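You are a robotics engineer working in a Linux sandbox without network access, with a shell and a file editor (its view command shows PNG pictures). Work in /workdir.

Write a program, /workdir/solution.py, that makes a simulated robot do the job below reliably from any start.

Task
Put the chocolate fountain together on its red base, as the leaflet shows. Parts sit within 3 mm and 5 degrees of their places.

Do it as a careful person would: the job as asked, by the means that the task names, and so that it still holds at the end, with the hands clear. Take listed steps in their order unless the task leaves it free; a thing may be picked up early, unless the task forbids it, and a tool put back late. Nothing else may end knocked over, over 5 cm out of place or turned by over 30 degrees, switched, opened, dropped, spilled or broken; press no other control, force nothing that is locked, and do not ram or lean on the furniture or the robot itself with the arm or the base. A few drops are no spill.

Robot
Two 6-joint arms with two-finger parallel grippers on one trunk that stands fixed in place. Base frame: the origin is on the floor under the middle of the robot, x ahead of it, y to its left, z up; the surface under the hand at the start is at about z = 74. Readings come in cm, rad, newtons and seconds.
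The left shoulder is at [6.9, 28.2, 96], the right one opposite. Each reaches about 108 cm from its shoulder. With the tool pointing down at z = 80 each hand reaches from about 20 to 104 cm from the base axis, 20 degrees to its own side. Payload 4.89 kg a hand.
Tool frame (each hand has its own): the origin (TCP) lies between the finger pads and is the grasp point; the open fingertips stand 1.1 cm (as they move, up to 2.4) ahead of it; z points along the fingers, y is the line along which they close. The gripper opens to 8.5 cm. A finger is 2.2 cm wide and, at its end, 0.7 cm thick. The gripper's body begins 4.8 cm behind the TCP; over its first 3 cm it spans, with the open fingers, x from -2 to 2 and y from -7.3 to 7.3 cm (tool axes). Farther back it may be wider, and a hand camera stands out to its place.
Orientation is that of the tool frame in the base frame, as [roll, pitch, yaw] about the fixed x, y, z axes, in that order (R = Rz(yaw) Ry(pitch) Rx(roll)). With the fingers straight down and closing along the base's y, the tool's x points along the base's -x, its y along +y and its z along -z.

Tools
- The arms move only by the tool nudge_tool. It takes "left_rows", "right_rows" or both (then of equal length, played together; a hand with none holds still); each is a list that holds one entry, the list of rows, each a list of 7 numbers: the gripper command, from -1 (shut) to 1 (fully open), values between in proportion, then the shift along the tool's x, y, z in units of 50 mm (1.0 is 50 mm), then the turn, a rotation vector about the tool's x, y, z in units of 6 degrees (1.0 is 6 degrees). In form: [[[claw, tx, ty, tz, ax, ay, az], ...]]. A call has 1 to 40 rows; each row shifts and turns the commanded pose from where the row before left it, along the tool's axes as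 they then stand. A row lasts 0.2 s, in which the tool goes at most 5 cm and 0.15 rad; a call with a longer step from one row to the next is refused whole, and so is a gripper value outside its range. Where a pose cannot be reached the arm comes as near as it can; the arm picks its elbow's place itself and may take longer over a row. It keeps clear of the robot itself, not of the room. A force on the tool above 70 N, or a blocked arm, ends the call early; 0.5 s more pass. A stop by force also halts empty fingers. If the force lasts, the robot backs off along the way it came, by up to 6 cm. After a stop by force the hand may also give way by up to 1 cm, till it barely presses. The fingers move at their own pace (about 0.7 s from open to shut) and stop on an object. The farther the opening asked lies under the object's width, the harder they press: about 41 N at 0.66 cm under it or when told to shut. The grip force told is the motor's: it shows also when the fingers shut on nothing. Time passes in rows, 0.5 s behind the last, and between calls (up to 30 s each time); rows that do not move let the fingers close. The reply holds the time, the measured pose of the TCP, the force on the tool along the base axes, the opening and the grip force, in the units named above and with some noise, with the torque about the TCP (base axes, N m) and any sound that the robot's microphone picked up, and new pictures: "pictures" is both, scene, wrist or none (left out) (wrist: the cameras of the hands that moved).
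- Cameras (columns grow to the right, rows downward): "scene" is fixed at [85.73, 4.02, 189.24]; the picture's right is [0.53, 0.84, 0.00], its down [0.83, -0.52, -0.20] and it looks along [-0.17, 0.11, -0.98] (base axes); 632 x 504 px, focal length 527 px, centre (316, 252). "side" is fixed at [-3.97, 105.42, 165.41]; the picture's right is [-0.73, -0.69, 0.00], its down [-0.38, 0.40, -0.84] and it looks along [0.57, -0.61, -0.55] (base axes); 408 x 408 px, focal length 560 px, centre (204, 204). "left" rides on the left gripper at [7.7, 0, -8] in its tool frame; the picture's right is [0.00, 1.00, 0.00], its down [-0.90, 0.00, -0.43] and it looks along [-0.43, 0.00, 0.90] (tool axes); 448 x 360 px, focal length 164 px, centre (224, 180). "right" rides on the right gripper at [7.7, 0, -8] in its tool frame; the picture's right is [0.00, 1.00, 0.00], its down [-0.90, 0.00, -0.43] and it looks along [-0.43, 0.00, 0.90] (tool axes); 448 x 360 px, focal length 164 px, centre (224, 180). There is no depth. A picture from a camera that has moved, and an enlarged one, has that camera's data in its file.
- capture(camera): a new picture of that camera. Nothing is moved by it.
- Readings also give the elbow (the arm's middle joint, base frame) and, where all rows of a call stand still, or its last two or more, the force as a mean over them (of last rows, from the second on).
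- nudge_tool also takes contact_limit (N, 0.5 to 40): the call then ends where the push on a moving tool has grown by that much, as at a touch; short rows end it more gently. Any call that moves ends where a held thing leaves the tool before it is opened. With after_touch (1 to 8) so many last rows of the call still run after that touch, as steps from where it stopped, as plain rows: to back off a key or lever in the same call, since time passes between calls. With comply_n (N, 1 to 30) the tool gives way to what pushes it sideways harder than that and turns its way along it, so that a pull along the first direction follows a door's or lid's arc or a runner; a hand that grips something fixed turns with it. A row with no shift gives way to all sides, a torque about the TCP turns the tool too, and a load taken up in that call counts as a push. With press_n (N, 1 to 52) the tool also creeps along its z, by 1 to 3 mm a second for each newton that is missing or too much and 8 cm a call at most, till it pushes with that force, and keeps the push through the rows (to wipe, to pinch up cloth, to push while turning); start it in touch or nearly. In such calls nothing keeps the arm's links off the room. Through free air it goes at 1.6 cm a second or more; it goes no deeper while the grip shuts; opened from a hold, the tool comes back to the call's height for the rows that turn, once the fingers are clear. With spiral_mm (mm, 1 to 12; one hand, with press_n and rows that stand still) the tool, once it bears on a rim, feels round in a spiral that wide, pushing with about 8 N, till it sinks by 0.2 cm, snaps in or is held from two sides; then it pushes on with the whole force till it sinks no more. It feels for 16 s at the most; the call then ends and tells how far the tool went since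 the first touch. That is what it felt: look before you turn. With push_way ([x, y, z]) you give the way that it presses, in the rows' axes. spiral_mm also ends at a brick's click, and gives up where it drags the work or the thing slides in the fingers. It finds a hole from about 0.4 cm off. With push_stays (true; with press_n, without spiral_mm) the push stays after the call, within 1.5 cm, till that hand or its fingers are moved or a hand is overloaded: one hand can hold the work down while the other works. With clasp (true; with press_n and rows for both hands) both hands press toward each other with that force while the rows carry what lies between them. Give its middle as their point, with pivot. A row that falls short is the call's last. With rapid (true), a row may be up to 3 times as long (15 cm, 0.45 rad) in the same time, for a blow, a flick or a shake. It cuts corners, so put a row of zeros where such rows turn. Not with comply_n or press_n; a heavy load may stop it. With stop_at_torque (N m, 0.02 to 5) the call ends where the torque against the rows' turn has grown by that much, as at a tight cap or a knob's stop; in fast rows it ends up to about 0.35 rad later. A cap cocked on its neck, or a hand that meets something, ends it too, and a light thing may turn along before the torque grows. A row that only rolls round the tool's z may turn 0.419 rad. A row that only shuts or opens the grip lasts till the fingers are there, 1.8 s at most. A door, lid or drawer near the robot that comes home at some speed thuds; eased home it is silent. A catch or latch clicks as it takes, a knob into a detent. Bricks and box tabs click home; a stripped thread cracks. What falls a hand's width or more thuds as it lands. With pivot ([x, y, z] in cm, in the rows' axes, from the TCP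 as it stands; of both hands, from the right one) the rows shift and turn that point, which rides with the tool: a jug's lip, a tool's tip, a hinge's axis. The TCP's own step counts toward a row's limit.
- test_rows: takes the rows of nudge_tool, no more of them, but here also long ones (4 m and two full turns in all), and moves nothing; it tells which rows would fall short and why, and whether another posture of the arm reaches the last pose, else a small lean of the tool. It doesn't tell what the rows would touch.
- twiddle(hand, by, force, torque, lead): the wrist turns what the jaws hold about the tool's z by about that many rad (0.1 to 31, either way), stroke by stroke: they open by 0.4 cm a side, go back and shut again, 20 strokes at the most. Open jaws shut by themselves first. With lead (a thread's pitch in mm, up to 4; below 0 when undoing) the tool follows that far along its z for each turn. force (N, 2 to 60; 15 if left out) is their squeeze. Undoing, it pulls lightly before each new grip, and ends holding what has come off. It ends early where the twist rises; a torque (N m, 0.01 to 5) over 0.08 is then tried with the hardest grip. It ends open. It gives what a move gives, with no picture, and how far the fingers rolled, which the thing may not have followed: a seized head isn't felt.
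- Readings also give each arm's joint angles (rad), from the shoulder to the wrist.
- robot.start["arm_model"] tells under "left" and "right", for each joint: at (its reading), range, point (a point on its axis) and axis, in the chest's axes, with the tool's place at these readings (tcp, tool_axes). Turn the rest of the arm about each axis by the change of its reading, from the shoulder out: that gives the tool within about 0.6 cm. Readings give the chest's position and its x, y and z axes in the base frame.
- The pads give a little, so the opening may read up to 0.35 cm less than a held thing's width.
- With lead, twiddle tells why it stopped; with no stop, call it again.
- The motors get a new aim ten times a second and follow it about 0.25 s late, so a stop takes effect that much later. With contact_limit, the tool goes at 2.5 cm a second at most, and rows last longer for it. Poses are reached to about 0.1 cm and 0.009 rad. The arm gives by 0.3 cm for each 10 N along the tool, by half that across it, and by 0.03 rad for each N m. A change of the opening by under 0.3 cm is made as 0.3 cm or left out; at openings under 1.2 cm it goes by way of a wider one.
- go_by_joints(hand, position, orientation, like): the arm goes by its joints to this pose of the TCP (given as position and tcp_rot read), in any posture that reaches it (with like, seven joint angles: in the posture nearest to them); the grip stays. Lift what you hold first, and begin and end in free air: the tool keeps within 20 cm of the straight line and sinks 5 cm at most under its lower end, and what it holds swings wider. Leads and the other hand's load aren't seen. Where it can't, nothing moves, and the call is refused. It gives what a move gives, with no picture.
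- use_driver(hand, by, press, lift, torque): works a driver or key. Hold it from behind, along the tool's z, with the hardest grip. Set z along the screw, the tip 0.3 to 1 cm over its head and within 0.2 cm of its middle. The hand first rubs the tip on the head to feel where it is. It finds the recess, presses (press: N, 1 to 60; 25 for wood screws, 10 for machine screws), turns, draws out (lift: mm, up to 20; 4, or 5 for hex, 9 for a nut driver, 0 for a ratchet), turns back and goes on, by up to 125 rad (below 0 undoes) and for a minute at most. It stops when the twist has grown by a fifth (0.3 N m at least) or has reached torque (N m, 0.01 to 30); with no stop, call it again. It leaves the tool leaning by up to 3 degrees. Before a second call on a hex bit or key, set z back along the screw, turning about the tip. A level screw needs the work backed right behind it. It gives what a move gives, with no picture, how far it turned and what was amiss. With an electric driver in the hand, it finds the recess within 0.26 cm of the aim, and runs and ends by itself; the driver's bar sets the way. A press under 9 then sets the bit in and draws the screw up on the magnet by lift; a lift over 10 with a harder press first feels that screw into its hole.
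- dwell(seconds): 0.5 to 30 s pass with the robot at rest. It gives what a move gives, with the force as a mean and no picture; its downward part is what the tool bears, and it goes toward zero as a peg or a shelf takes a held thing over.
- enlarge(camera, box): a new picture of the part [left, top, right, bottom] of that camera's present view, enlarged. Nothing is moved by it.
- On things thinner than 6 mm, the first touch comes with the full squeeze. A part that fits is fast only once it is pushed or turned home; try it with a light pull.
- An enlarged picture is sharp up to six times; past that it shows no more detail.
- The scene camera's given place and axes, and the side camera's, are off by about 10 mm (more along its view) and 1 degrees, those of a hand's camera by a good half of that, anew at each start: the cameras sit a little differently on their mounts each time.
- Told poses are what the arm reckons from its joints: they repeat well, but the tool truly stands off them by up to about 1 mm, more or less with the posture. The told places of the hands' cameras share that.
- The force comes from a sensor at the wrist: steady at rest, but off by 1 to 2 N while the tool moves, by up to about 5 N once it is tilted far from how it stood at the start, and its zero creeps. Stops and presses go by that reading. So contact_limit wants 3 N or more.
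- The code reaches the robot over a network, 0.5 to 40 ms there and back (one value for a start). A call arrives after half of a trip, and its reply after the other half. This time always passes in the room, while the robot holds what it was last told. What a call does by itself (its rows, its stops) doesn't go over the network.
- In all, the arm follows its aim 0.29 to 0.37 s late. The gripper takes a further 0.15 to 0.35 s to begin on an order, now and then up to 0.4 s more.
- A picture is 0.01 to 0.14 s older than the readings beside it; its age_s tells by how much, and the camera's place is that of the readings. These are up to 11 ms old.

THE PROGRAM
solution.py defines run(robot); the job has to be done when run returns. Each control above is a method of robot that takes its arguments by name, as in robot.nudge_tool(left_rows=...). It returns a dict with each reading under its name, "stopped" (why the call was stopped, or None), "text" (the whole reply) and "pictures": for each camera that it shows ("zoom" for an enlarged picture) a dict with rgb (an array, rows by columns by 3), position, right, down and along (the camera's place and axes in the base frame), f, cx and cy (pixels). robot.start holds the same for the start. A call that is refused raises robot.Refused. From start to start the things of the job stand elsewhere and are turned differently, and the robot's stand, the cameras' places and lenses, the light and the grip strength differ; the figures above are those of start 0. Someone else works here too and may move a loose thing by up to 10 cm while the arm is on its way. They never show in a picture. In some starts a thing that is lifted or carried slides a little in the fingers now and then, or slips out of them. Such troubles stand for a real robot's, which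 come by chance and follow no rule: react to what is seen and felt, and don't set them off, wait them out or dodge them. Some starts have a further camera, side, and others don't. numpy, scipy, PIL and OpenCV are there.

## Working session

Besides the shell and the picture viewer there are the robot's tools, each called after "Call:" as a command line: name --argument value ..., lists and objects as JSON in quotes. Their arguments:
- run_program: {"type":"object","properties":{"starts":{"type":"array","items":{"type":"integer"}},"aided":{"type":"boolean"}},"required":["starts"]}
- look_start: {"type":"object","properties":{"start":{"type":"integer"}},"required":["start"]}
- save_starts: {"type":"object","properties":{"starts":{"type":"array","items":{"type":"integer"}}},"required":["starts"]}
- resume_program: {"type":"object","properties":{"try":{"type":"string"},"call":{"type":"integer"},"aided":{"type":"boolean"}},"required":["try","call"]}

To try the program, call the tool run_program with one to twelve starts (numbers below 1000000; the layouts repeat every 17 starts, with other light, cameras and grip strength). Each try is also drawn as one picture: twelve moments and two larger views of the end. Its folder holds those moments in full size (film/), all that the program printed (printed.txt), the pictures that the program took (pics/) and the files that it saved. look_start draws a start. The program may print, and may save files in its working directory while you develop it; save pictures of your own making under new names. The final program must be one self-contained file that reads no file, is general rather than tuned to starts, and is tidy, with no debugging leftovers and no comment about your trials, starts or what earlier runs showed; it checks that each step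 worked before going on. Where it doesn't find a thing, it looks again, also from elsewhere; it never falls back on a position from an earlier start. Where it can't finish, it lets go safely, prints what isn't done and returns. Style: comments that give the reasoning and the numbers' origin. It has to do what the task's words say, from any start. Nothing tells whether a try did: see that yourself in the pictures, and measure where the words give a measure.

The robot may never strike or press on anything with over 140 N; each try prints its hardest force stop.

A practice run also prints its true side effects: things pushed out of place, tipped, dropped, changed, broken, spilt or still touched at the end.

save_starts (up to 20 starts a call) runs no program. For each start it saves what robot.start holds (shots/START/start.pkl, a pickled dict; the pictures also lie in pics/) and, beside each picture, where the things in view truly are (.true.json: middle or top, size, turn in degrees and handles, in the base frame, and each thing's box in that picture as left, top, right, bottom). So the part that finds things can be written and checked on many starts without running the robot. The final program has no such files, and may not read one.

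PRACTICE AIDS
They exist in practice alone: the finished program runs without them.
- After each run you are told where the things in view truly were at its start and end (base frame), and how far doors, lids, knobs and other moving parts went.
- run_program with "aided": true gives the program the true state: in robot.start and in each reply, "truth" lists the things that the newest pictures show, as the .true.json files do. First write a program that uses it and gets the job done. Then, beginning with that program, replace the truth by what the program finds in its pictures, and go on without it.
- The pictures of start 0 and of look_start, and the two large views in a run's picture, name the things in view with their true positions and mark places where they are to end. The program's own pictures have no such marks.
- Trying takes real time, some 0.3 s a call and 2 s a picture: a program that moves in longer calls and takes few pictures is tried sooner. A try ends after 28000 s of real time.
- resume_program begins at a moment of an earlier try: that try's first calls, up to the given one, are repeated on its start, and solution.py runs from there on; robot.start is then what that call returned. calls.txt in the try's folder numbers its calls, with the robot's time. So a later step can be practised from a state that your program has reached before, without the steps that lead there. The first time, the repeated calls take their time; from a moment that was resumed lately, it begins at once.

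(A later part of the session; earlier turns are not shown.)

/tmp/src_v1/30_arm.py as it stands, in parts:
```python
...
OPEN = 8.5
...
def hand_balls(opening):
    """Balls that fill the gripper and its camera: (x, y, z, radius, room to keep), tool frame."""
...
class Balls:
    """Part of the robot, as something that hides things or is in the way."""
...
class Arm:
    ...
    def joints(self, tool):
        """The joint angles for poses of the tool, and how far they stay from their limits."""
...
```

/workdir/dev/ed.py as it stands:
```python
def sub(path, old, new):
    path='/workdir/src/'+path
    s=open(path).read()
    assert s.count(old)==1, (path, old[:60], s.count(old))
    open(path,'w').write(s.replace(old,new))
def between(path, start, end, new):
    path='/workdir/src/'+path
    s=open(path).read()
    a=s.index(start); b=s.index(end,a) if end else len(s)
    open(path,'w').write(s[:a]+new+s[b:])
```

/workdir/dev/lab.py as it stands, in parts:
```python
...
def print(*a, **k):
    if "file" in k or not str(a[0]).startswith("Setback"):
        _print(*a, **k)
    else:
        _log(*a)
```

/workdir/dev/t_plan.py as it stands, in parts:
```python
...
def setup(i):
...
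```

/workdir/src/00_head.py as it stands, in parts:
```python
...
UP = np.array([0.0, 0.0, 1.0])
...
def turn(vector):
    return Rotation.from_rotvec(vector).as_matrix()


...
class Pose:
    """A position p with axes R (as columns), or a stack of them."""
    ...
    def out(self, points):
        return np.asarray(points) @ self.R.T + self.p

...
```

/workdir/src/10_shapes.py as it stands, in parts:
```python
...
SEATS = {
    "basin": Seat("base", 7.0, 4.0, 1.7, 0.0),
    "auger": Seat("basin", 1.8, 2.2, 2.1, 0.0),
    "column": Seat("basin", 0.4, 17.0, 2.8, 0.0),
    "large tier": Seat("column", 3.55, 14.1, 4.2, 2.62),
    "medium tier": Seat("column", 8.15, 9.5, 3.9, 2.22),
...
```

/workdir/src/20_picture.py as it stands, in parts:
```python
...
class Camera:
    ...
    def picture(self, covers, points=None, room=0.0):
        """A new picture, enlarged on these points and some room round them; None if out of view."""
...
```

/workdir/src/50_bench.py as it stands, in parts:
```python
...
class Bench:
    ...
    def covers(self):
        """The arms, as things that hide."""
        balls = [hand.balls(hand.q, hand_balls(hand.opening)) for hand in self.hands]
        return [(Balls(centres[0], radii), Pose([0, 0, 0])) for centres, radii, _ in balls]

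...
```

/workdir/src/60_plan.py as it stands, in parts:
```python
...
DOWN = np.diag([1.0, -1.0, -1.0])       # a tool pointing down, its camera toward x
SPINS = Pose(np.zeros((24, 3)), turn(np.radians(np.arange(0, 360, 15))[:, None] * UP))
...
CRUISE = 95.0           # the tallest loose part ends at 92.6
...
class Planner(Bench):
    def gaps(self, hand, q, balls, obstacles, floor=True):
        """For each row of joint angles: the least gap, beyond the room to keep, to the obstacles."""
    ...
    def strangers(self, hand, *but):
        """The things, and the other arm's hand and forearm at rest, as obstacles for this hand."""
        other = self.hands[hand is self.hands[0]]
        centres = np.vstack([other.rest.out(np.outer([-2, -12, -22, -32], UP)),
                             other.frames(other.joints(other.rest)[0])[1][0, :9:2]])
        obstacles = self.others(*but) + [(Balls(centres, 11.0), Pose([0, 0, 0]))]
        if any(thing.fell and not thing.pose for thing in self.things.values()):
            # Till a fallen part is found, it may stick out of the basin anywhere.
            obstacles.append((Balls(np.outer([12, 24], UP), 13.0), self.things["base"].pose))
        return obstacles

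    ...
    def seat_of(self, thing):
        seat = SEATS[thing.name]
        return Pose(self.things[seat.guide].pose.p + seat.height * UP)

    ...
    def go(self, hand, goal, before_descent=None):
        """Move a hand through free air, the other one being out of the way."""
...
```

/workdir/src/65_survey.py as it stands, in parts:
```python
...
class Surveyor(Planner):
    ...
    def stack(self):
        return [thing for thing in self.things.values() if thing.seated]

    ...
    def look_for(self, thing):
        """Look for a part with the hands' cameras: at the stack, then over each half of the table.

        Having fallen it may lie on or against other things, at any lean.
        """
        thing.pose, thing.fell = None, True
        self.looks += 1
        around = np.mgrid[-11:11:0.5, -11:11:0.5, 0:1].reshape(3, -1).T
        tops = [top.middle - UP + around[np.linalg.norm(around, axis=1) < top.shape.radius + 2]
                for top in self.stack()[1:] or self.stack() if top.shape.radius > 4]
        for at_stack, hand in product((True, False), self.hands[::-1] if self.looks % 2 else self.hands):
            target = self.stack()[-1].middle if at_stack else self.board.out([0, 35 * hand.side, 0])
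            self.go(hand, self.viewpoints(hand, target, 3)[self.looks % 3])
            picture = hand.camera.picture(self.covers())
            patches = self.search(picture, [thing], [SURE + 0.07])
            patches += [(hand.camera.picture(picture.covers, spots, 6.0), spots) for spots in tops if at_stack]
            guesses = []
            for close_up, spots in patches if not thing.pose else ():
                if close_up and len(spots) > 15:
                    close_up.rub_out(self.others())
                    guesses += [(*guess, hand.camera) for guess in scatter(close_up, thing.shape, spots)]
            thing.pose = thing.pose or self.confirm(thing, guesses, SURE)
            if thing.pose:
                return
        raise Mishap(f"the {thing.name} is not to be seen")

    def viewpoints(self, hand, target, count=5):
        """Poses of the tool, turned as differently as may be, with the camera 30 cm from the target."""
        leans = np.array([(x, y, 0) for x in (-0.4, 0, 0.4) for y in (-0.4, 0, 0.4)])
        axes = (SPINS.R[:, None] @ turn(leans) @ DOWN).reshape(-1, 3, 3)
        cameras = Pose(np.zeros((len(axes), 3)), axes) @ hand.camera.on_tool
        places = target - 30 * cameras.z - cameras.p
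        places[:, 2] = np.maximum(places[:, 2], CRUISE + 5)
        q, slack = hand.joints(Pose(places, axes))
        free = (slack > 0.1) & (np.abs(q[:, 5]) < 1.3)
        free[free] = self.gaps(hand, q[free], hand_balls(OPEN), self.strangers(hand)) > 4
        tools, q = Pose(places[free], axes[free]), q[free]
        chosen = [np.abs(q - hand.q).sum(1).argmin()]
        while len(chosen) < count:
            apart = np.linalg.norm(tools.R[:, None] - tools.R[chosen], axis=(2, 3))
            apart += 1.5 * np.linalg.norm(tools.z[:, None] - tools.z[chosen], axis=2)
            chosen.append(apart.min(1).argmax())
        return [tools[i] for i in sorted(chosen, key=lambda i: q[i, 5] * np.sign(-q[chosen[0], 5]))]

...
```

Call:
run_program --starts '[51,52,55,57,58,60,61,64]' --aided true

```text
start 51: the program ran to its end; ended at 199 s after 129 calls; force stops 0; side effects: none; picture: runs/011_start51/film.png
truly, at the start (base frame, cm): fountain base middle [71.5, 10.0, 80.5], turned -90.0 degrees; fountain basin middle [73.5, -11.5, 76.6], turned -90.0 degrees; spiral auger middle [64.0, -25.0, 83.4], turned -90.0 degrees; fountain column middle [79.5, -28.5, 83.8], turned 165.0 degrees; large fountain tier middle [77.0, 30.0, 77.2], turned -90.0 degrees; medium fountain tier middle [65.5, 43.5, 77.0], turned -90.0 degrees; small fountain tier middle [56.0, 26.4, 76.8], turned -171.0 degrees; fountain crown middle [78.5, 51.7, 76.7], turned -131.0 degrees; blue fountain board middle [71.5, 10.0, 75.8], turned -90.0 degrees
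truly, at the end (base frame, cm): fountain base middle [71.5, 10.0, 80.5], turned -90.0 degrees; fountain basin middle [71.5, 10.0, 83.6], turned -45.0 degrees; spiral auger middle [72.4, 4.7, 90.2], turned -17.0 degrees; fountain column middle [79.5, -28.5, 83.8], turned 165.0 degrees; large fountain tier middle [77.0, 30.0, 77.2], turned -90.0 degrees; medium fountain tier middle [65.5, 43.5, 77.0], turned -90.0 degrees; small fountain tier middle [56.0, 26.4, 76.8], turned -171.0 degrees; fountain crown middle [78.5, 51.7, 76.7], turned -131.0 degrees
mble
    self.work_on(self.to_do()[0])
    ~~~~~~~~~~~~^^^^^^^^^^^^^^^^^
  File "solution.py", line 1778, in work_on
    self.look_for(thing)
    ~~~~~~~~~~~~~^^^^^^^
  File "solution.py", line 1931, in traced
    r = f(self, *a, **k)
  File "solution.py", line 1480, in look_for
    self.go(hand, self.viewpoints(hand, target, 3)[self.looks % 3])
                  ~~~~~~~~~~~~~~~^^^^^^^^^^^^^^^^^
  File "solution.py", line 1505, in viewpoints
    chosen = [np.abs(q - hand.q).sum(1).argmin()]
              ~~~~~~~~~~~~~~~~~~~~~~~~~~~~~~~~^^
ValueError: attempt to get argmin of an empty sequence

start 52: the program ran to its end; ended at 201 s after 144 calls; force stops 0; side effects: none; picture: runs/011_start52/film.png
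truly, at the start (base frame, cm): fountain base middle [64.6, 12.7, 80.5], turned 87.0 degrees; fountain basin middle [61.1, -8.5, 76.6], turned 180.0 degrees; spiral auger middle [56.8, -25.1, 83.4], turned -91.0 degrees; fountain column middle [77.0, -11.9, 83.8], turned -155.0 degrees; large fountain tier middle [70.8, 29.6, 77.2], turned -91.0 degrees; medium fountain tier middle [60.7, 48.2, 77.0], turned -117.0 degrees; small fountain tier middle [48.7, 30.7, 76.6], turned 110.0 degrees; fountain crown middle [76.3, 53.0, 76.3], turned 78.0 degrees; blue fountain board middle [64.9, 9.7, 75.8], turned -91.0 degrees
truly, at the end (base frame, cm): fountain base middle [64.6, 12.7, 80.5], turned 87.0 degrees; fountain basin middle [59.6, 3.6, 80.4], turned -175.0 degrees; spiral auger middle [56.8, -25.1, 83.4], turned -91.0 degrees; fountain column middle [77.0, -11.9, 83.8], turned -155.0 degrees; large fountain tier middle [70.8, 29.6, 77.2], turned -91.0 degrees; medium fountain tier middle [60.7, 48.2, 77.0], turned -117.0 degrees; small fountain tier middle [48.7, 30.7, 76.6], turned 110.0 degrees; fountain crown middle [76.3, 53.0, 76.3], turned 78.0 degrees
mble
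    self.work_on(self.to_do()[0])
    ~~~~~~~~~~~~^^^^^^^^^^^^^^^^^
  File "solution.py", line 1778, in work_on
    self.look_for(thing)
    ~~~~~~~~~~~~~^^^^^^^
  File "solution.py", line 1931, in traced
    r = f(self, *a, **k)
  File "solution.py", line 1480, in look_for
    self.go(hand, self.viewpoints(hand, target, 3)[self.looks % 3])
                  ~~~~~~~~~~~~~~~^^^^^^^^^^^^^^^^^
  File "solution.py", line 1505, in viewpoints
    chosen = [np.abs(q - hand.q).sum(1).argmin()]
              ~~~~~~~~~~~~~~~~~~~~~~~~~~~~~~~~^^
ValueError: attempt to get argmin of an empty sequence

start 55: the program ran to its end; ended at 543 s after 324 calls; force stops 0; side effects: none; picture: runs/011_start55/film.png
truly, at the start (base frame, cm): fountain base middle [73.0, 9.6, 80.5], turned 74.0 degrees; fountain basin middle [73.7, -12.8, 76.6], turned -90.0 degrees; spiral auger middle [64.2, -26.3, 83.4], turned -90.0 degrees; fountain column middle [74.6, -28.4, 83.8], turned 28.0 degrees; large fountain tier middle [77.1, 28.7, 77.2], turned -90.0 degrees; medium fountain tier middle [66.6, 51.2, 77.0], turned -62.0 degrees; small fountain tier middle [54.9, 22.8, 76.6], turned -27.0 degrees; fountain crown middle [82.1, 43.3, 76.7], turned 83.0 degrees; fountain leaflet middle [98.0, 39.0, 87.3], turned -90.0 degrees; blue fountain board middle [71.6, 8.7, 75.8], turned -90.0 degrees
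truly, at the end (base frame, cm): fountain base middle [73.0, 9.6, 80.5], turned 74.0 degrees; fountain basin middle [73.0, 9.6, 83.6], turned -45.0 degrees; spiral auger middle [73.0, 9.6, 91.6], turned -30.0 degrees; fountain column middle [73.0, 9.6, 91.2], turned 58.0 degrees; large fountain tier middle [46.1, 3.6, 76.2], turned 30.0 degrees; medium fountain tier middle [66.6, 51.2, 77.0], turned -62.0 degrees; small fountain tier middle [54.9, 22.8, 76.6], turned -27.0 degrees; fountain crown middle [82.1, 43.3, 76.7], turned 83.0 degrees
mble
    self.work_on(self.to_do()[0])
    ~~~~~~~~~~~~^^^^^^^^^^^^^^^^^
  File "solution.py", line 1778, in work_on
    self.look_for(thing)
    ~~~~~~~~~~~~~^^^^^^^
  File "solution.py", line 1931, in traced
    r = f(self, *a, **k)
  File "solution.py", line 1480, in look_for
    self.go(hand, self.viewpoints(hand, target, 3)[self.looks % 3])
                  ~~~~~~~~~~~~~~~^^^^^^^^^^^^^^^^^
  File "solution.py", line 1505, in viewpoints
    chosen = [np.abs(q - hand.q).sum(1).argmin()]
              ~~~~~~~~~~~~~~~~~~~~~~~~~~~~~~~~^^
ValueError: attempt to get argmin of an empty sequence

start 57: the program ran to its end; ended at 197 s after 139 calls; force stops 0; side effects: none; picture: runs/011_start57/film.png
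truly, at the start (base frame, cm): fountain base middle [68.3, 0.5, 80.5], turned -179.0 degrees; fountain basin middle [63.5, -21.5, 76.6], turned -90.0 degrees; spiral auger middle [54.0, -35.0, 83.4], turned -90.0 degrees; fountain column middle [61.7, -37.4, 83.8], turned -139.0 degrees; large fountain tier middle [67.0, 20.0, 77.2], turned -90.0 degrees; medium fountain tier middle [55.5, 33.5, 77.0], turned -90.0 degrees; small fountain tier middle [47.4, 21.8, 76.8], turned 105.0 degrees; fountain crown middle [66.4, 41.0, 76.7], turned -62.0 degrees; fountain leaflet middle [87.8, 30.2, 87.3], turned -90.0 degrees; blue fountain board middle [61.5, 0.0, 75.8], turned -90.0 degrees
truly, at the end (base frame, cm): fountain base middle [68.3, 0.5, 80.5], turned -179.0 degrees; fountain basin middle [65.1, -9.0, 80.5], turned -27.0 degrees; spiral auger middle [54.0, -35.0, 83.4], turned -90.0 degrees; fountain column middle [61.7, -37.4, 83.8], turned -139.0 degrees; large fountain tier middle [67.0, 20.0, 77.2], turned -90.0 degrees; medium fountain tier middle [55.5, 33.5, 77.0], turned -90.0 degrees; small fountain tier middle [47.4, 21.8, 76.8], turned 105.0 degrees; fountain crown middle [66.4, 41.0, 76.7], turned -62.0 degrees
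mble
    self.work_on(self.to_do()[0])
    ~~~~~~~~~~~~^^^^^^^^^^^^^^^^^
  File "solution.py", line 1778, in work_on
    self.look_for(thing)
    ~~~~~~~~~~~~~^^^^^^^
  File "solution.py", line 1931, in traced
    r = f(self, *a, **k)
  File "solution.py", line 1480, in look_for
    self.go(hand, self.viewpoints(hand, target, 3)[self.looks % 3])
                  ~~~~~~~~~~~~~~~^^^^^^^^^^^^^^^^^
  File "solution.py", line 1505, in viewpoints
    chosen = [np.abs(q - hand.q).sum(1).argmin()]
              ~~~~~~~~~~~~~~~~~~~~~~~~~~~~~~~~^^
ValueError: attempt to get argmin of an empty sequence

start 58: the program ran to its end; ended at 193 s after 136 calls; force stops 0; side effects: none; picture: runs/011_start58/film.png
truly, at the start (base frame, cm): fountain base middle [78.0, 3.9, 80.5], turned -15.0 degrees; fountain basin middle [75.0, -16.1, 76.6], turned -92.0 degrees; spiral auger middle [65.0, -29.2, 83.4], turned -92.0 degrees; fountain column middle [74.1, -32.3, 83.8], turned -155.0 degrees; large fountain tier middle [77.9, 22.5, 77.2], turned -94.0 degrees; medium fountain tier middle [71.4, 44.2, 77.0], turned -26.0 degrees; small fountain tier middle [56.4, 28.9, 76.4], turned 165.0 degrees; fountain crown middle [84.7, 43.5, 76.7], turned -75.0 degrees; blue fountain board middle [73.7, 5.5, 75.8], turned -92.0 degrees
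truly, at the end (base frame, cm): fountain base middle [78.0, 3.9, 80.5], turned -15.0 degrees; fountain basin middle [72.7, -4.6, 80.6], turned -117.0 degrees; spiral auger middle [65.0, -29.2, 83.4], turned -92.0 degrees; fountain column middle [74.1, -32.3, 83.8], turned -155.0 degrees; large fountain tier middle [77.9, 22.5, 77.2], turned -94.0 degrees; medium fountain tier middle [71.4, 44.2, 77.0], turned -26.0 degrees; small fountain tier middle [56.4, 28.9, 76.4], turned 165.0 degrees; fountain crown middle [84.7, 43.5, 76.7], turned -75.0 degrees
mble
    self.work_on(self.to_do()[0])
    ~~~~~~~~~~~~^^^^^^^^^^^^^^^^^
  File "solution.py", line 1778, in work_on
    self.look_for(thing)
    ~~~~~~~~~~~~~^^^^^^^
  File "solution.py", line 1931, in traced
    r = f(self, *a, **k)
  File "solution.py", line 1480, in look_for
    self.go(hand, self.viewpoints(hand, target, 3)[self.looks % 3])
                  ~~~~~~~~~~~~~~~^^^^^^^^^^^^^^^^^
  File "solution.py", line 1505, in viewpoints
    chosen = [np.abs(q - hand.q).sum(1).argmin()]
              ~~~~~~~~~~~~~~~~~~~~~~~~~~~~~~~~^^
ValueError: attempt to get argmin of an empty sequence

start 60: the program ran to its end; ended at 184 s after 124 calls; force stops 0; side effects: none; picture: runs/011_start60/film.png
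truly, at the start (base frame, cm): fountain base middle [74.6, 14.8, 80.5], turned -5.0 degrees; fountain basin middle [71.8, -4.1, 76.6], turned 92.0 degrees; spiral auger middle [68.2, -18.5, 83.4], turned -90.0 degrees; fountain column middle [89.0, 7.2, 83.8], turned 81.0 degrees; large fountain tier middle [76.7, 35.0, 77.2], turned 116.0 degrees; medium fountain tier middle [73.9, 53.1, 77.0], turned -133.0 degrees; small fountain tier middle [58.7, 33.1, 76.5], turned 159.0 degrees; fountain crown middle [86.4, 56.4, 76.7], turned -75.0 degrees; blue fountain board middle [76.0, 16.4, 75.8], turned -90.0 degrees
truly, at the end (base frame, cm): fountain base middle [74.6, 14.8, 80.5], turned -5.0 degrees; fountain basin middle [76.1, 4.1, 80.3], turned 106.0 degrees; spiral auger middle [68.2, -18.5, 83.4], turned -90.0 degrees; fountain column middle [89.0, 7.2, 83.8], turned 81.0 degrees; large fountain tier middle [76.7, 35.0, 77.2], turned 116.0 degrees; medium fountain tier middle [73.9, 53.1, 77.0], turned -133.0 degrees; small fountain tier middle [58.7, 33.1, 76.5], turned 159.0 degrees; fountain crown middle [86.4, 56.4, 76.7], turned -75.0 degrees
mble
    self.work_on(self.to_do()[0])
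    ~~~~~~~~~~~~^^^^^^^^^^^^^^^^^
  File "solution.py", line 1778, in work_on
    self.look_for(thing)
    ~~~~~~~~~~~~~^^^^^^^
  File "solution.py", line 1931, in traced
    r = f(self, *a, **k)
  File "solution.py", line 1480, in look_for
    self.go(hand, self.viewpoints(hand, target, 3)[self.looks % 3])
                  ~~~~~~~~~~~~~~~^^^^^^^^^^^^^^^^^
  File "solution.py", line 1505, in viewpoints
    chosen = [np.abs(q - hand.q).sum(1).argmin()]
              ~~~~~~~~~~~~~~~~~~~~~~~~~~~~~~~~^^
ValueError: attempt to get argmin of an empty sequence

start 61: the program ran to its end; ended at 223 s after 146 calls; force stops 0; side effects: none; picture: runs/011_start61/film.png
truly, at the start (base frame, cm): fountain base middle [68.6, 9.8, 80.5], turned -82.0 degrees; fountain basin middle [64.9, -11.6, 76.6], turned 7.0 degrees; spiral auger middle [59.0, -25.0, 83.4], turned -90.0 degrees; fountain column middle [80.3, -21.8, 83.8], turned -93.0 degrees; large fountain tier middle [72.4, 28.3, 77.2], turned 80.0 degrees; medium fountain tier middle [60.5, 43.5, 77.0], turned -90.0 degrees; small fountain tier middle [48.7, 28.5, 76.4], turned -142.0 degrees; fountain crown middle [74.5, 45.0, 76.7], turned -90.0 degrees; blue fountain board middle [66.5, 10.0, 75.8], turned -90.0 degrees
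truly, at the end (base frame, cm): fountain base middle [68.6, 9.8, 80.5], turned -81.0 degrees; fountain basin middle [68.6, 9.8, 83.6], turned 82.0 degrees; spiral auger middle [57.9, 6.9, 76.1], turned -163.0 degrees; fountain column middle [80.3, -21.8, 83.8], turned -93.0 degrees; large fountain tier middle [72.4, 28.3, 77.2], turned 80.0 degrees; medium fountain tier middle [60.5, 43.5, 77.0], turned -90.0 degrees; small fountain tier middle [48.7, 28.5, 76.4], turned -142.0 degrees; fountain crown middle [74.5, 45.0, 76.7], turned -90.0 degrees
mble
    self.work_on(self.to_do()[0])
    ~~~~~~~~~~~~^^^^^^^^^^^^^^^^^
  File "solution.py", line 1778, in work_on
    self.look_for(thing)
    ~~~~~~~~~~~~~^^^^^^^
  File "solution.py", line 1931, in traced
    r = f(self, *a, **k)
  File "solution.py", line 1480, in look_for
    self.go(hand, self.viewpoints(hand, target, 3)[self.looks % 3])
                  ~~~~~~~~~~~~~~~^^^^^^^^^^^^^^^^^
  File "solution.py", line 1505, in viewpoints
    chosen = [np.abs(q - hand.q).sum(1).argmin()]
              ~~~~~~~~~~~~~~~~~~~~~~~~~~~~~~~~^^
ValueError: attempt to get argmin of an empty sequence

start 64: the program ran to its end; ended at 186 s after 127 calls; force stops 0; side effects: none; picture: runs/011_start64/film.png
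truly, at the start (base frame, cm): fountain base middle [72.2, 4.0, 80.5], turned 87.0 degrees; fountain basin middle [78.5, -16.5, 76.6], turned -90.0 degrees; spiral auger middle [69.0, -30.0, 83.4], turned -90.0 degrees; fountain column middle [83.1, -34.6, 83.8], turned 97.0 degrees; large fountain tier middle [82.0, 25.0, 77.2], turned -90.0 degrees; medium fountain tier middle [70.5, 38.5, 77.0], turned -90.0 degrees; small fountain tier middle [65.0, 19.3, 76.8], turned -68.0 degrees; fountain crown middle [80.4, 44.7, 76.7], turned 5.0 degrees; blue fountain board middle [76.5, 5.0, 75.8], turned -90.0 degrees
truly, at the end (base frame, cm): fountain base middle [72.2, 4.0, 80.5], turned 87.0 degrees; fountain basin middle [76.1, -5.7, 80.4], turned -58.0 degrees; spiral auger middle [69.0, -30.0, 83.4], turned -90.0 degrees; fountain column middle [83.1, -34.6, 83.8], turned 98.0 degrees; large fountain tier middle [82.0, 25.0, 77.2], turned -90.0 degrees; medium fountain tier middle [70.5, 38.5, 77.0], turned -90.0 degrees; small fountain tier middle [65.0, 19.3, 76.8], turned -68.0 degrees; fountain crown middle [80.4, 44.7, 76.7], turned 5.0 degrees
mble
    self.work_on(self.to_do()[0])
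    ~~~~~~~~~~~~^^^^^^^^^^^^^^^^^
  File "solution.py", line 1778, in work_on
    self.look_for(thing)
    ~~~~~~~~~~~~~^^^^^^^
  File "solution.py", line 1931, in traced
    r = f(self, *a, **k)
  File "solution.py", line 1480, in look_for
    self.go(hand, self.viewpoints(hand, target, 3)[self.looks % 3])
                  ~~~~~~~~~~~~~~~^^^^^^^^^^^^^^^^^
  File "solution.py", line 1505, in viewpoints
    chosen = [np.abs(q - hand.q).sum(1).argmin()]
              ~~~~~~~~~~~~~~~~~~~~~~~~~~~~~~~~^^
ValueError: attempt to get argmin of an empty sequence
```

```bash
cd /workdir/dev && python3 - <<'P'
from ed import *
between('65_survey.py','''        """Poses of the tool, turned as differently''','''        chosen = [np.abs(q - hand.q)''','''        """Poses of the tool, turned as differently as may be, from which the camera sees the target."""
        leans = np.array([(x, y, 0) for x in (-0.4, 0, 0.4) for y in (-0.4, 0, 0.4)])
        axes = (SPINS.R[:, None] @ turn(leans) @ DOWN).reshape(-1, 3, 3)
        cameras = Pose(np.zeros((len(axes), 3)), axes) @ hand.camera.on_tool
        for far in (30, 35, 40, 45, 50):        # the nearest that leaves some choice
            places = target - far * cameras.z - cameras.p
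            places[:, 2] = np.maximum(places[:, 2], CRUISE + 5)
            q, slack = hand.joints(Pose(places, axes))
            free = ((slack > 0.1) & (np.abs(q[:, 5]) < 1.3)
                    & (self.gaps(hand, q, hand_balls(OPEN), self.strangers(hand)) > 3))
            if free.sum() >= 10:
                break
        else:
            return []
        tools, q = Pose(places[free], axes[free]), q[free]
''')
between('65_survey.py','''        for at_stack, hand in product((True, False)''','''            picture = hand.camera.picture(self.covers())
            patches''','''        hands = self.hands[::-1] if self.looks % 2 else self.hands
        places = [(hand, tops[-1].mean(0), tops) for hand in hands]
        places += [(hand, self.board.out([0, 35 * hand.side, 0]), []) for hand in hands]
        for hand, target, tops in places:
            tools = self.viewpoints(hand, target, 3)
            if not tools:
                continue
            self.go(hand, tools[self.looks % 3])
''')
sub('65_survey.py','for spots in tops if at_stack]','for spots in tops]')
sub('60_plan.py','obstacles.append((Balls(np.outer([12, 24], UP), 13.0), self.things["base"].pose))','obstacles.append((Balls(np.outer([12, 20], UP), 12.0), self.things["base"].pose))')
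P
cat > t_view.py <<'P'
from t_plan import *
import t_plan
t_plan.Planner=Job
for i in (0,2,8,12,13):
    f,b=setup(i);out=str(i)
    for n in SEATS:
        T=b.things[n];T.pose=None;T.fell=True
        if n in('basin','auger','large tier','crown'):
            top=[t for t in b.stack() if t.shape.radius>4][-1]
            for h,tg in [(h,top.middle-UP) for h in b.hands]+[(h,b.board.out([0,35*h.side,0])) for h in b.hands]*(n=='crown'):
                v=b.viewpoints(h,tg,3)
                for t in v: b.go(h,t)
                out+=f" {n[:3]}{h.name[0]} "+','.join(f"{np.linalg.norm((t@h.camera.on_tool).p-tg):.0f}" for t in v)
        T.pose=b.seat_of(T);T.seated=True
    print(out)
P
python3 t_view.py 2>&1 | grep -v -i -E "gimbal|follow"; cd ..; grep -E "LAB|Setback|plan:|scene large" runs/011_start55/log.txt | cut -c1-200 | tail -12;  grep -E "LAB|scene auger" runs/011_start61/log.txt | cut -c1-200|tail -8
```

```text
0 basl 36,37,37 basr 36,37,37 augl 35,35,35 augr 35,35,35 larl 35,35,35 larr 35,35,35 crol 30,30,30 cror 30,30,30 crol 37,38,37 cror 37,38,38
2 basl 37,37,37 basr 36,37,37 augl 35,35,35 augr 35,35,35 larl 35,35,35 larr 35,35,35 crol 30,30,30 cror 30,30,30 crol 37,37,37 cror 37,37,37
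8 basl 36,37,37 basr 37,37,37 augl 35,35,35 augr 35,35,35 larl 35,35,35 larr 35,35,35 crol 30,30,30 cror 30,30,30 crol 37,37,38 cror 37,37,38
12 basl 37,37,37 basr 37,37,37 augl 35,35,35 augr 35,35,35 larl 35,35,35 larr 35,35,35 crol 30,30,30 cror 30,30,30 crol 36,38,37 cror 36,38,37
13 basl 37,37,37 basr 36,37,37 augl 35,35,35 augr 35,35,35 larl 35,35,35 larr 35,35,35 crol 30,30,30 cror 30,30,30 crol 36,38,37 cror 36,38,37
[ 503.1 c299]   m143 scene large tier s=0.15 n=382 sp=0.5 mid=[49.09  6.83 75.93] d=[-0.13  0.64  0.17] ax=[-17.54  57.71 -79.76] ERR [ 2.99  3.23 -0.27] tilt 180
[ 503.1 c300]   m144 scene large tier s=0.12 n=270 sp=0.5 mid=[50.58  2.46 76.18] d=[ 0.17  0.17 -0.15] ax=[10.28 33.78 93.56] ERR [ 4.48 -1.14 -0.02] tilt 180
[ 503.1 c300]   plan: left 50 5.2 None cpu 0.8
[ 527.0 c307] Setback: the left hand does not see the large tier.
[ 533.8 c313]   m149 scene large tier s=0.43 n=332 sp=0.25 mid=[46.34  3.63 76.31] d=[0.2  0.67 0.06] ax=[-7.27 -6.82 99.5 ] ERR [0.24 0.03 0.11] tilt 180
[ 533.8 c314]   m150 scene large tier s=0.40 n=95 sp=0.6 mid=[73.34  9.5  84.67] d=[ 0.31 -0.09 -4.59] ax=[ 2.96  8.15 99.62] ERR [27.24  5.9   8.47] tilt 180
[ 533.8 c319]   m154 scene large tier s=0.55 n=400 sp=0.5 mid=[46.22  3.61 75.26] d=[ 0.1   0.08 -0.53] ax=[  0.88   2.68 -99.96] ERR [ 0.12  0.01 -0.94] tilt 180
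[ 533.8 c320]   m155 scene large tier s=0.71 n=270 sp=0.5 mid=[46.21  3.55 75.61] d=[ 0.16  0.11 -0.73] ax=[-16.97 -13.48  97.62] ERR [ 0.11 -0.05 -0.59] tilt 180
[ 533.8 c321]   m156 scene large tier s=0.58 n=403 sp=0.5 mid=[46.25  3.59 75.21] d=[ 0.39  0.27 -2.29] ax=[  2.16   1.76 -99.96] ERR [ 0.15 -0.01 -0.99] tilt 180
[ 533.8 c322]   m157 scene large tier s=0.29 n=415 sp=0.5 mid=[45.15  5.17 77.56] d=[ 0.68  0.03 -0.95] ax=[-19.12  58.31 -78.96] ERR [-0.95  1.57  1.36] tilt 180
[ 533.8 c323]   m158 scene large tier s=0.12 n=290 sp=0.5 mid=[50.16  2.56 76.77] d=[0.16 1.   0.03] ax=[ 7.05 32.39 94.35] ERR [ 4.06 -1.04  0.57] tilt 180
[ 533.8 c324]   m159 scene large tier s=0.14 n=341 sp=0.5 mid=[49.24  0.28 75.63] d=[ 0.05  0.   -0.71] ax=[-26.59 -58.52 -76.61] ERR [ 3.14 -3.32 -0.57] tilt 180
[ 186.4 c127]   m065 scene auger s=0.16 n=145 sp=0.6 mid=[69.19  9.57 90.59] d=[ 0.53 -0.22 -2.01] ax=[-3.06 -5.74 99.79] ERR [11.29  2.67 14.49] tilt 90
[ 186.4 c131]   m066 scene auger s=0.80 n=115 sp=0.5 mid=[57.89  6.95 75.83] d=[ 0.02  0.02 -0.14] ax=[ 28.81 -95.75  -1.54] ERR [-0.01  0.05 -0.27] tilt 90
[ 186.4 c132]   m067 scene auger s=0.20 n=136 sp=0.5 mid=[78.49  7.05 82.1 ] d=[ 0.05 -0.06 -0.09] ax=[ 5.13 -4.57 99.76] ERR [20.59  0.15  6.  ] tilt 90
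[ 186.4 c133]   m068 scene auger s=0.23 n=108 sp=0.5 mid=[58.06 10.51 82.75] d=[ 0.08  0.1  -0.04] ax=[12.38  1.02 99.22] ERR [0.16 3.61 6.65] tilt 90
[ 186.4 c134]   m069 scene auger s=0.20 n=108 sp=0.5 mid=[76.98  4.75 82.96] d=[0.4  0.47 0.34] ax=[10.96 -8.02 99.07] ERR [19.08 -2.15  6.86] tilt 90
[ 186.4 c135]   m070 scene auger s=0.20 n=149 sp=0.5 mid=[60.85  0.59 83.16] d=[-0.   -0.    0.09] ax=[13.96  8.85 98.62] ERR [ 2.95 -6.31  7.06] tilt 90
[ 186.4 c136]   m071 scene auger s=0.22 n=132 sp=0.5 mid=[ 82.45 -24.58  82.64] d=[0.14 0.01 0.03] ax=[-2.18 10.14 99.46] ERR [ 24.55 -31.48   6.54] tilt 90
[ 186.4 c146]   m079 scene auger s=0.81 n=114 sp=0.25 mid=[57.94  6.92 76.06] d=[0.01 0.01 0.02] ax=[ 28.94 -95.72  -0.12] ERR [ 0.04  0.02 -0.04] tilt 90
```

```bash
cd /workdir && ls && cat build.sh && wc -l src/* dev/*.py && ls runs 2>/dev/null | tail -20
```

```text
build.sh
dev
pics
runs
shots
solution.py
src
start0
#!/bin/sh
cd /workdir
python3 - "$@" <<'P'
import glob,sys
parts=[open(f).read().strip('\n') for f in sorted(glob.glob('src/[0-9]*.py'))+sys.argv[1:]]
open('solution.py','w').write('\n\n\n'.join(parts)+'\n')
P
python3 -m py_compile solution.py && rm -rf __pycache__ && wc -l solution.py
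    96 src/00_head.py
   246 src/10_shapes.py
   200 src/20_picture.py
   180 src/25_search.py
   121 src/30_arm.py
   102 src/40_hand.py
   159 src/50_bench.py
   238 src/60_plan.py
   224 src/65_survey.py
   268 src/70_job.py
    17 dev/collect.py
   126 dev/debug.py
    44 dev/dims.py
    22 dev/dims2.py
    10 dev/ed.py
    34 dev/ex1.py
    35 dev/ex2.py
    35 dev/fake.py
    32 dev/h3.py
    33 dev/hough.py
    32 dev/hough2.py
    41 dev/kin.py
    96 dev/lab.py
    20 dev/lib.py
    73 dev/meas.py
    22 dev/meas2.py
    46 dev/mov.py
     9 dev/ms.py
    15 dev/replay.py
    12 dev/sheet.py
    16 dev/slips.py
     8 dev/t1.py
    21 dev/t16.py
    17 dev/t2.py
    16 dev/t3.py
    21 dev/t_aug.py
    20 dev/t_col.py
    21 dev/t_hand.py
    14 dev/t_leaf.py
    20 dev/t_mask.py
    31 dev/t_plan.py
    22 dev/t_search.py
    24 dev/t_survey.py
    29 dev/t_upset.py
    15 dev/t_view.py
  2883 total
010_start35
010_start38
010_start40
010_start41
010_start42
010_start43
010_start44
010_start46
010_start47
010_start49
010_start50
010_start66
011_start51
011_start52
011_start55
011_start57
011_start58
011_start60
011_start61
011_start64
```

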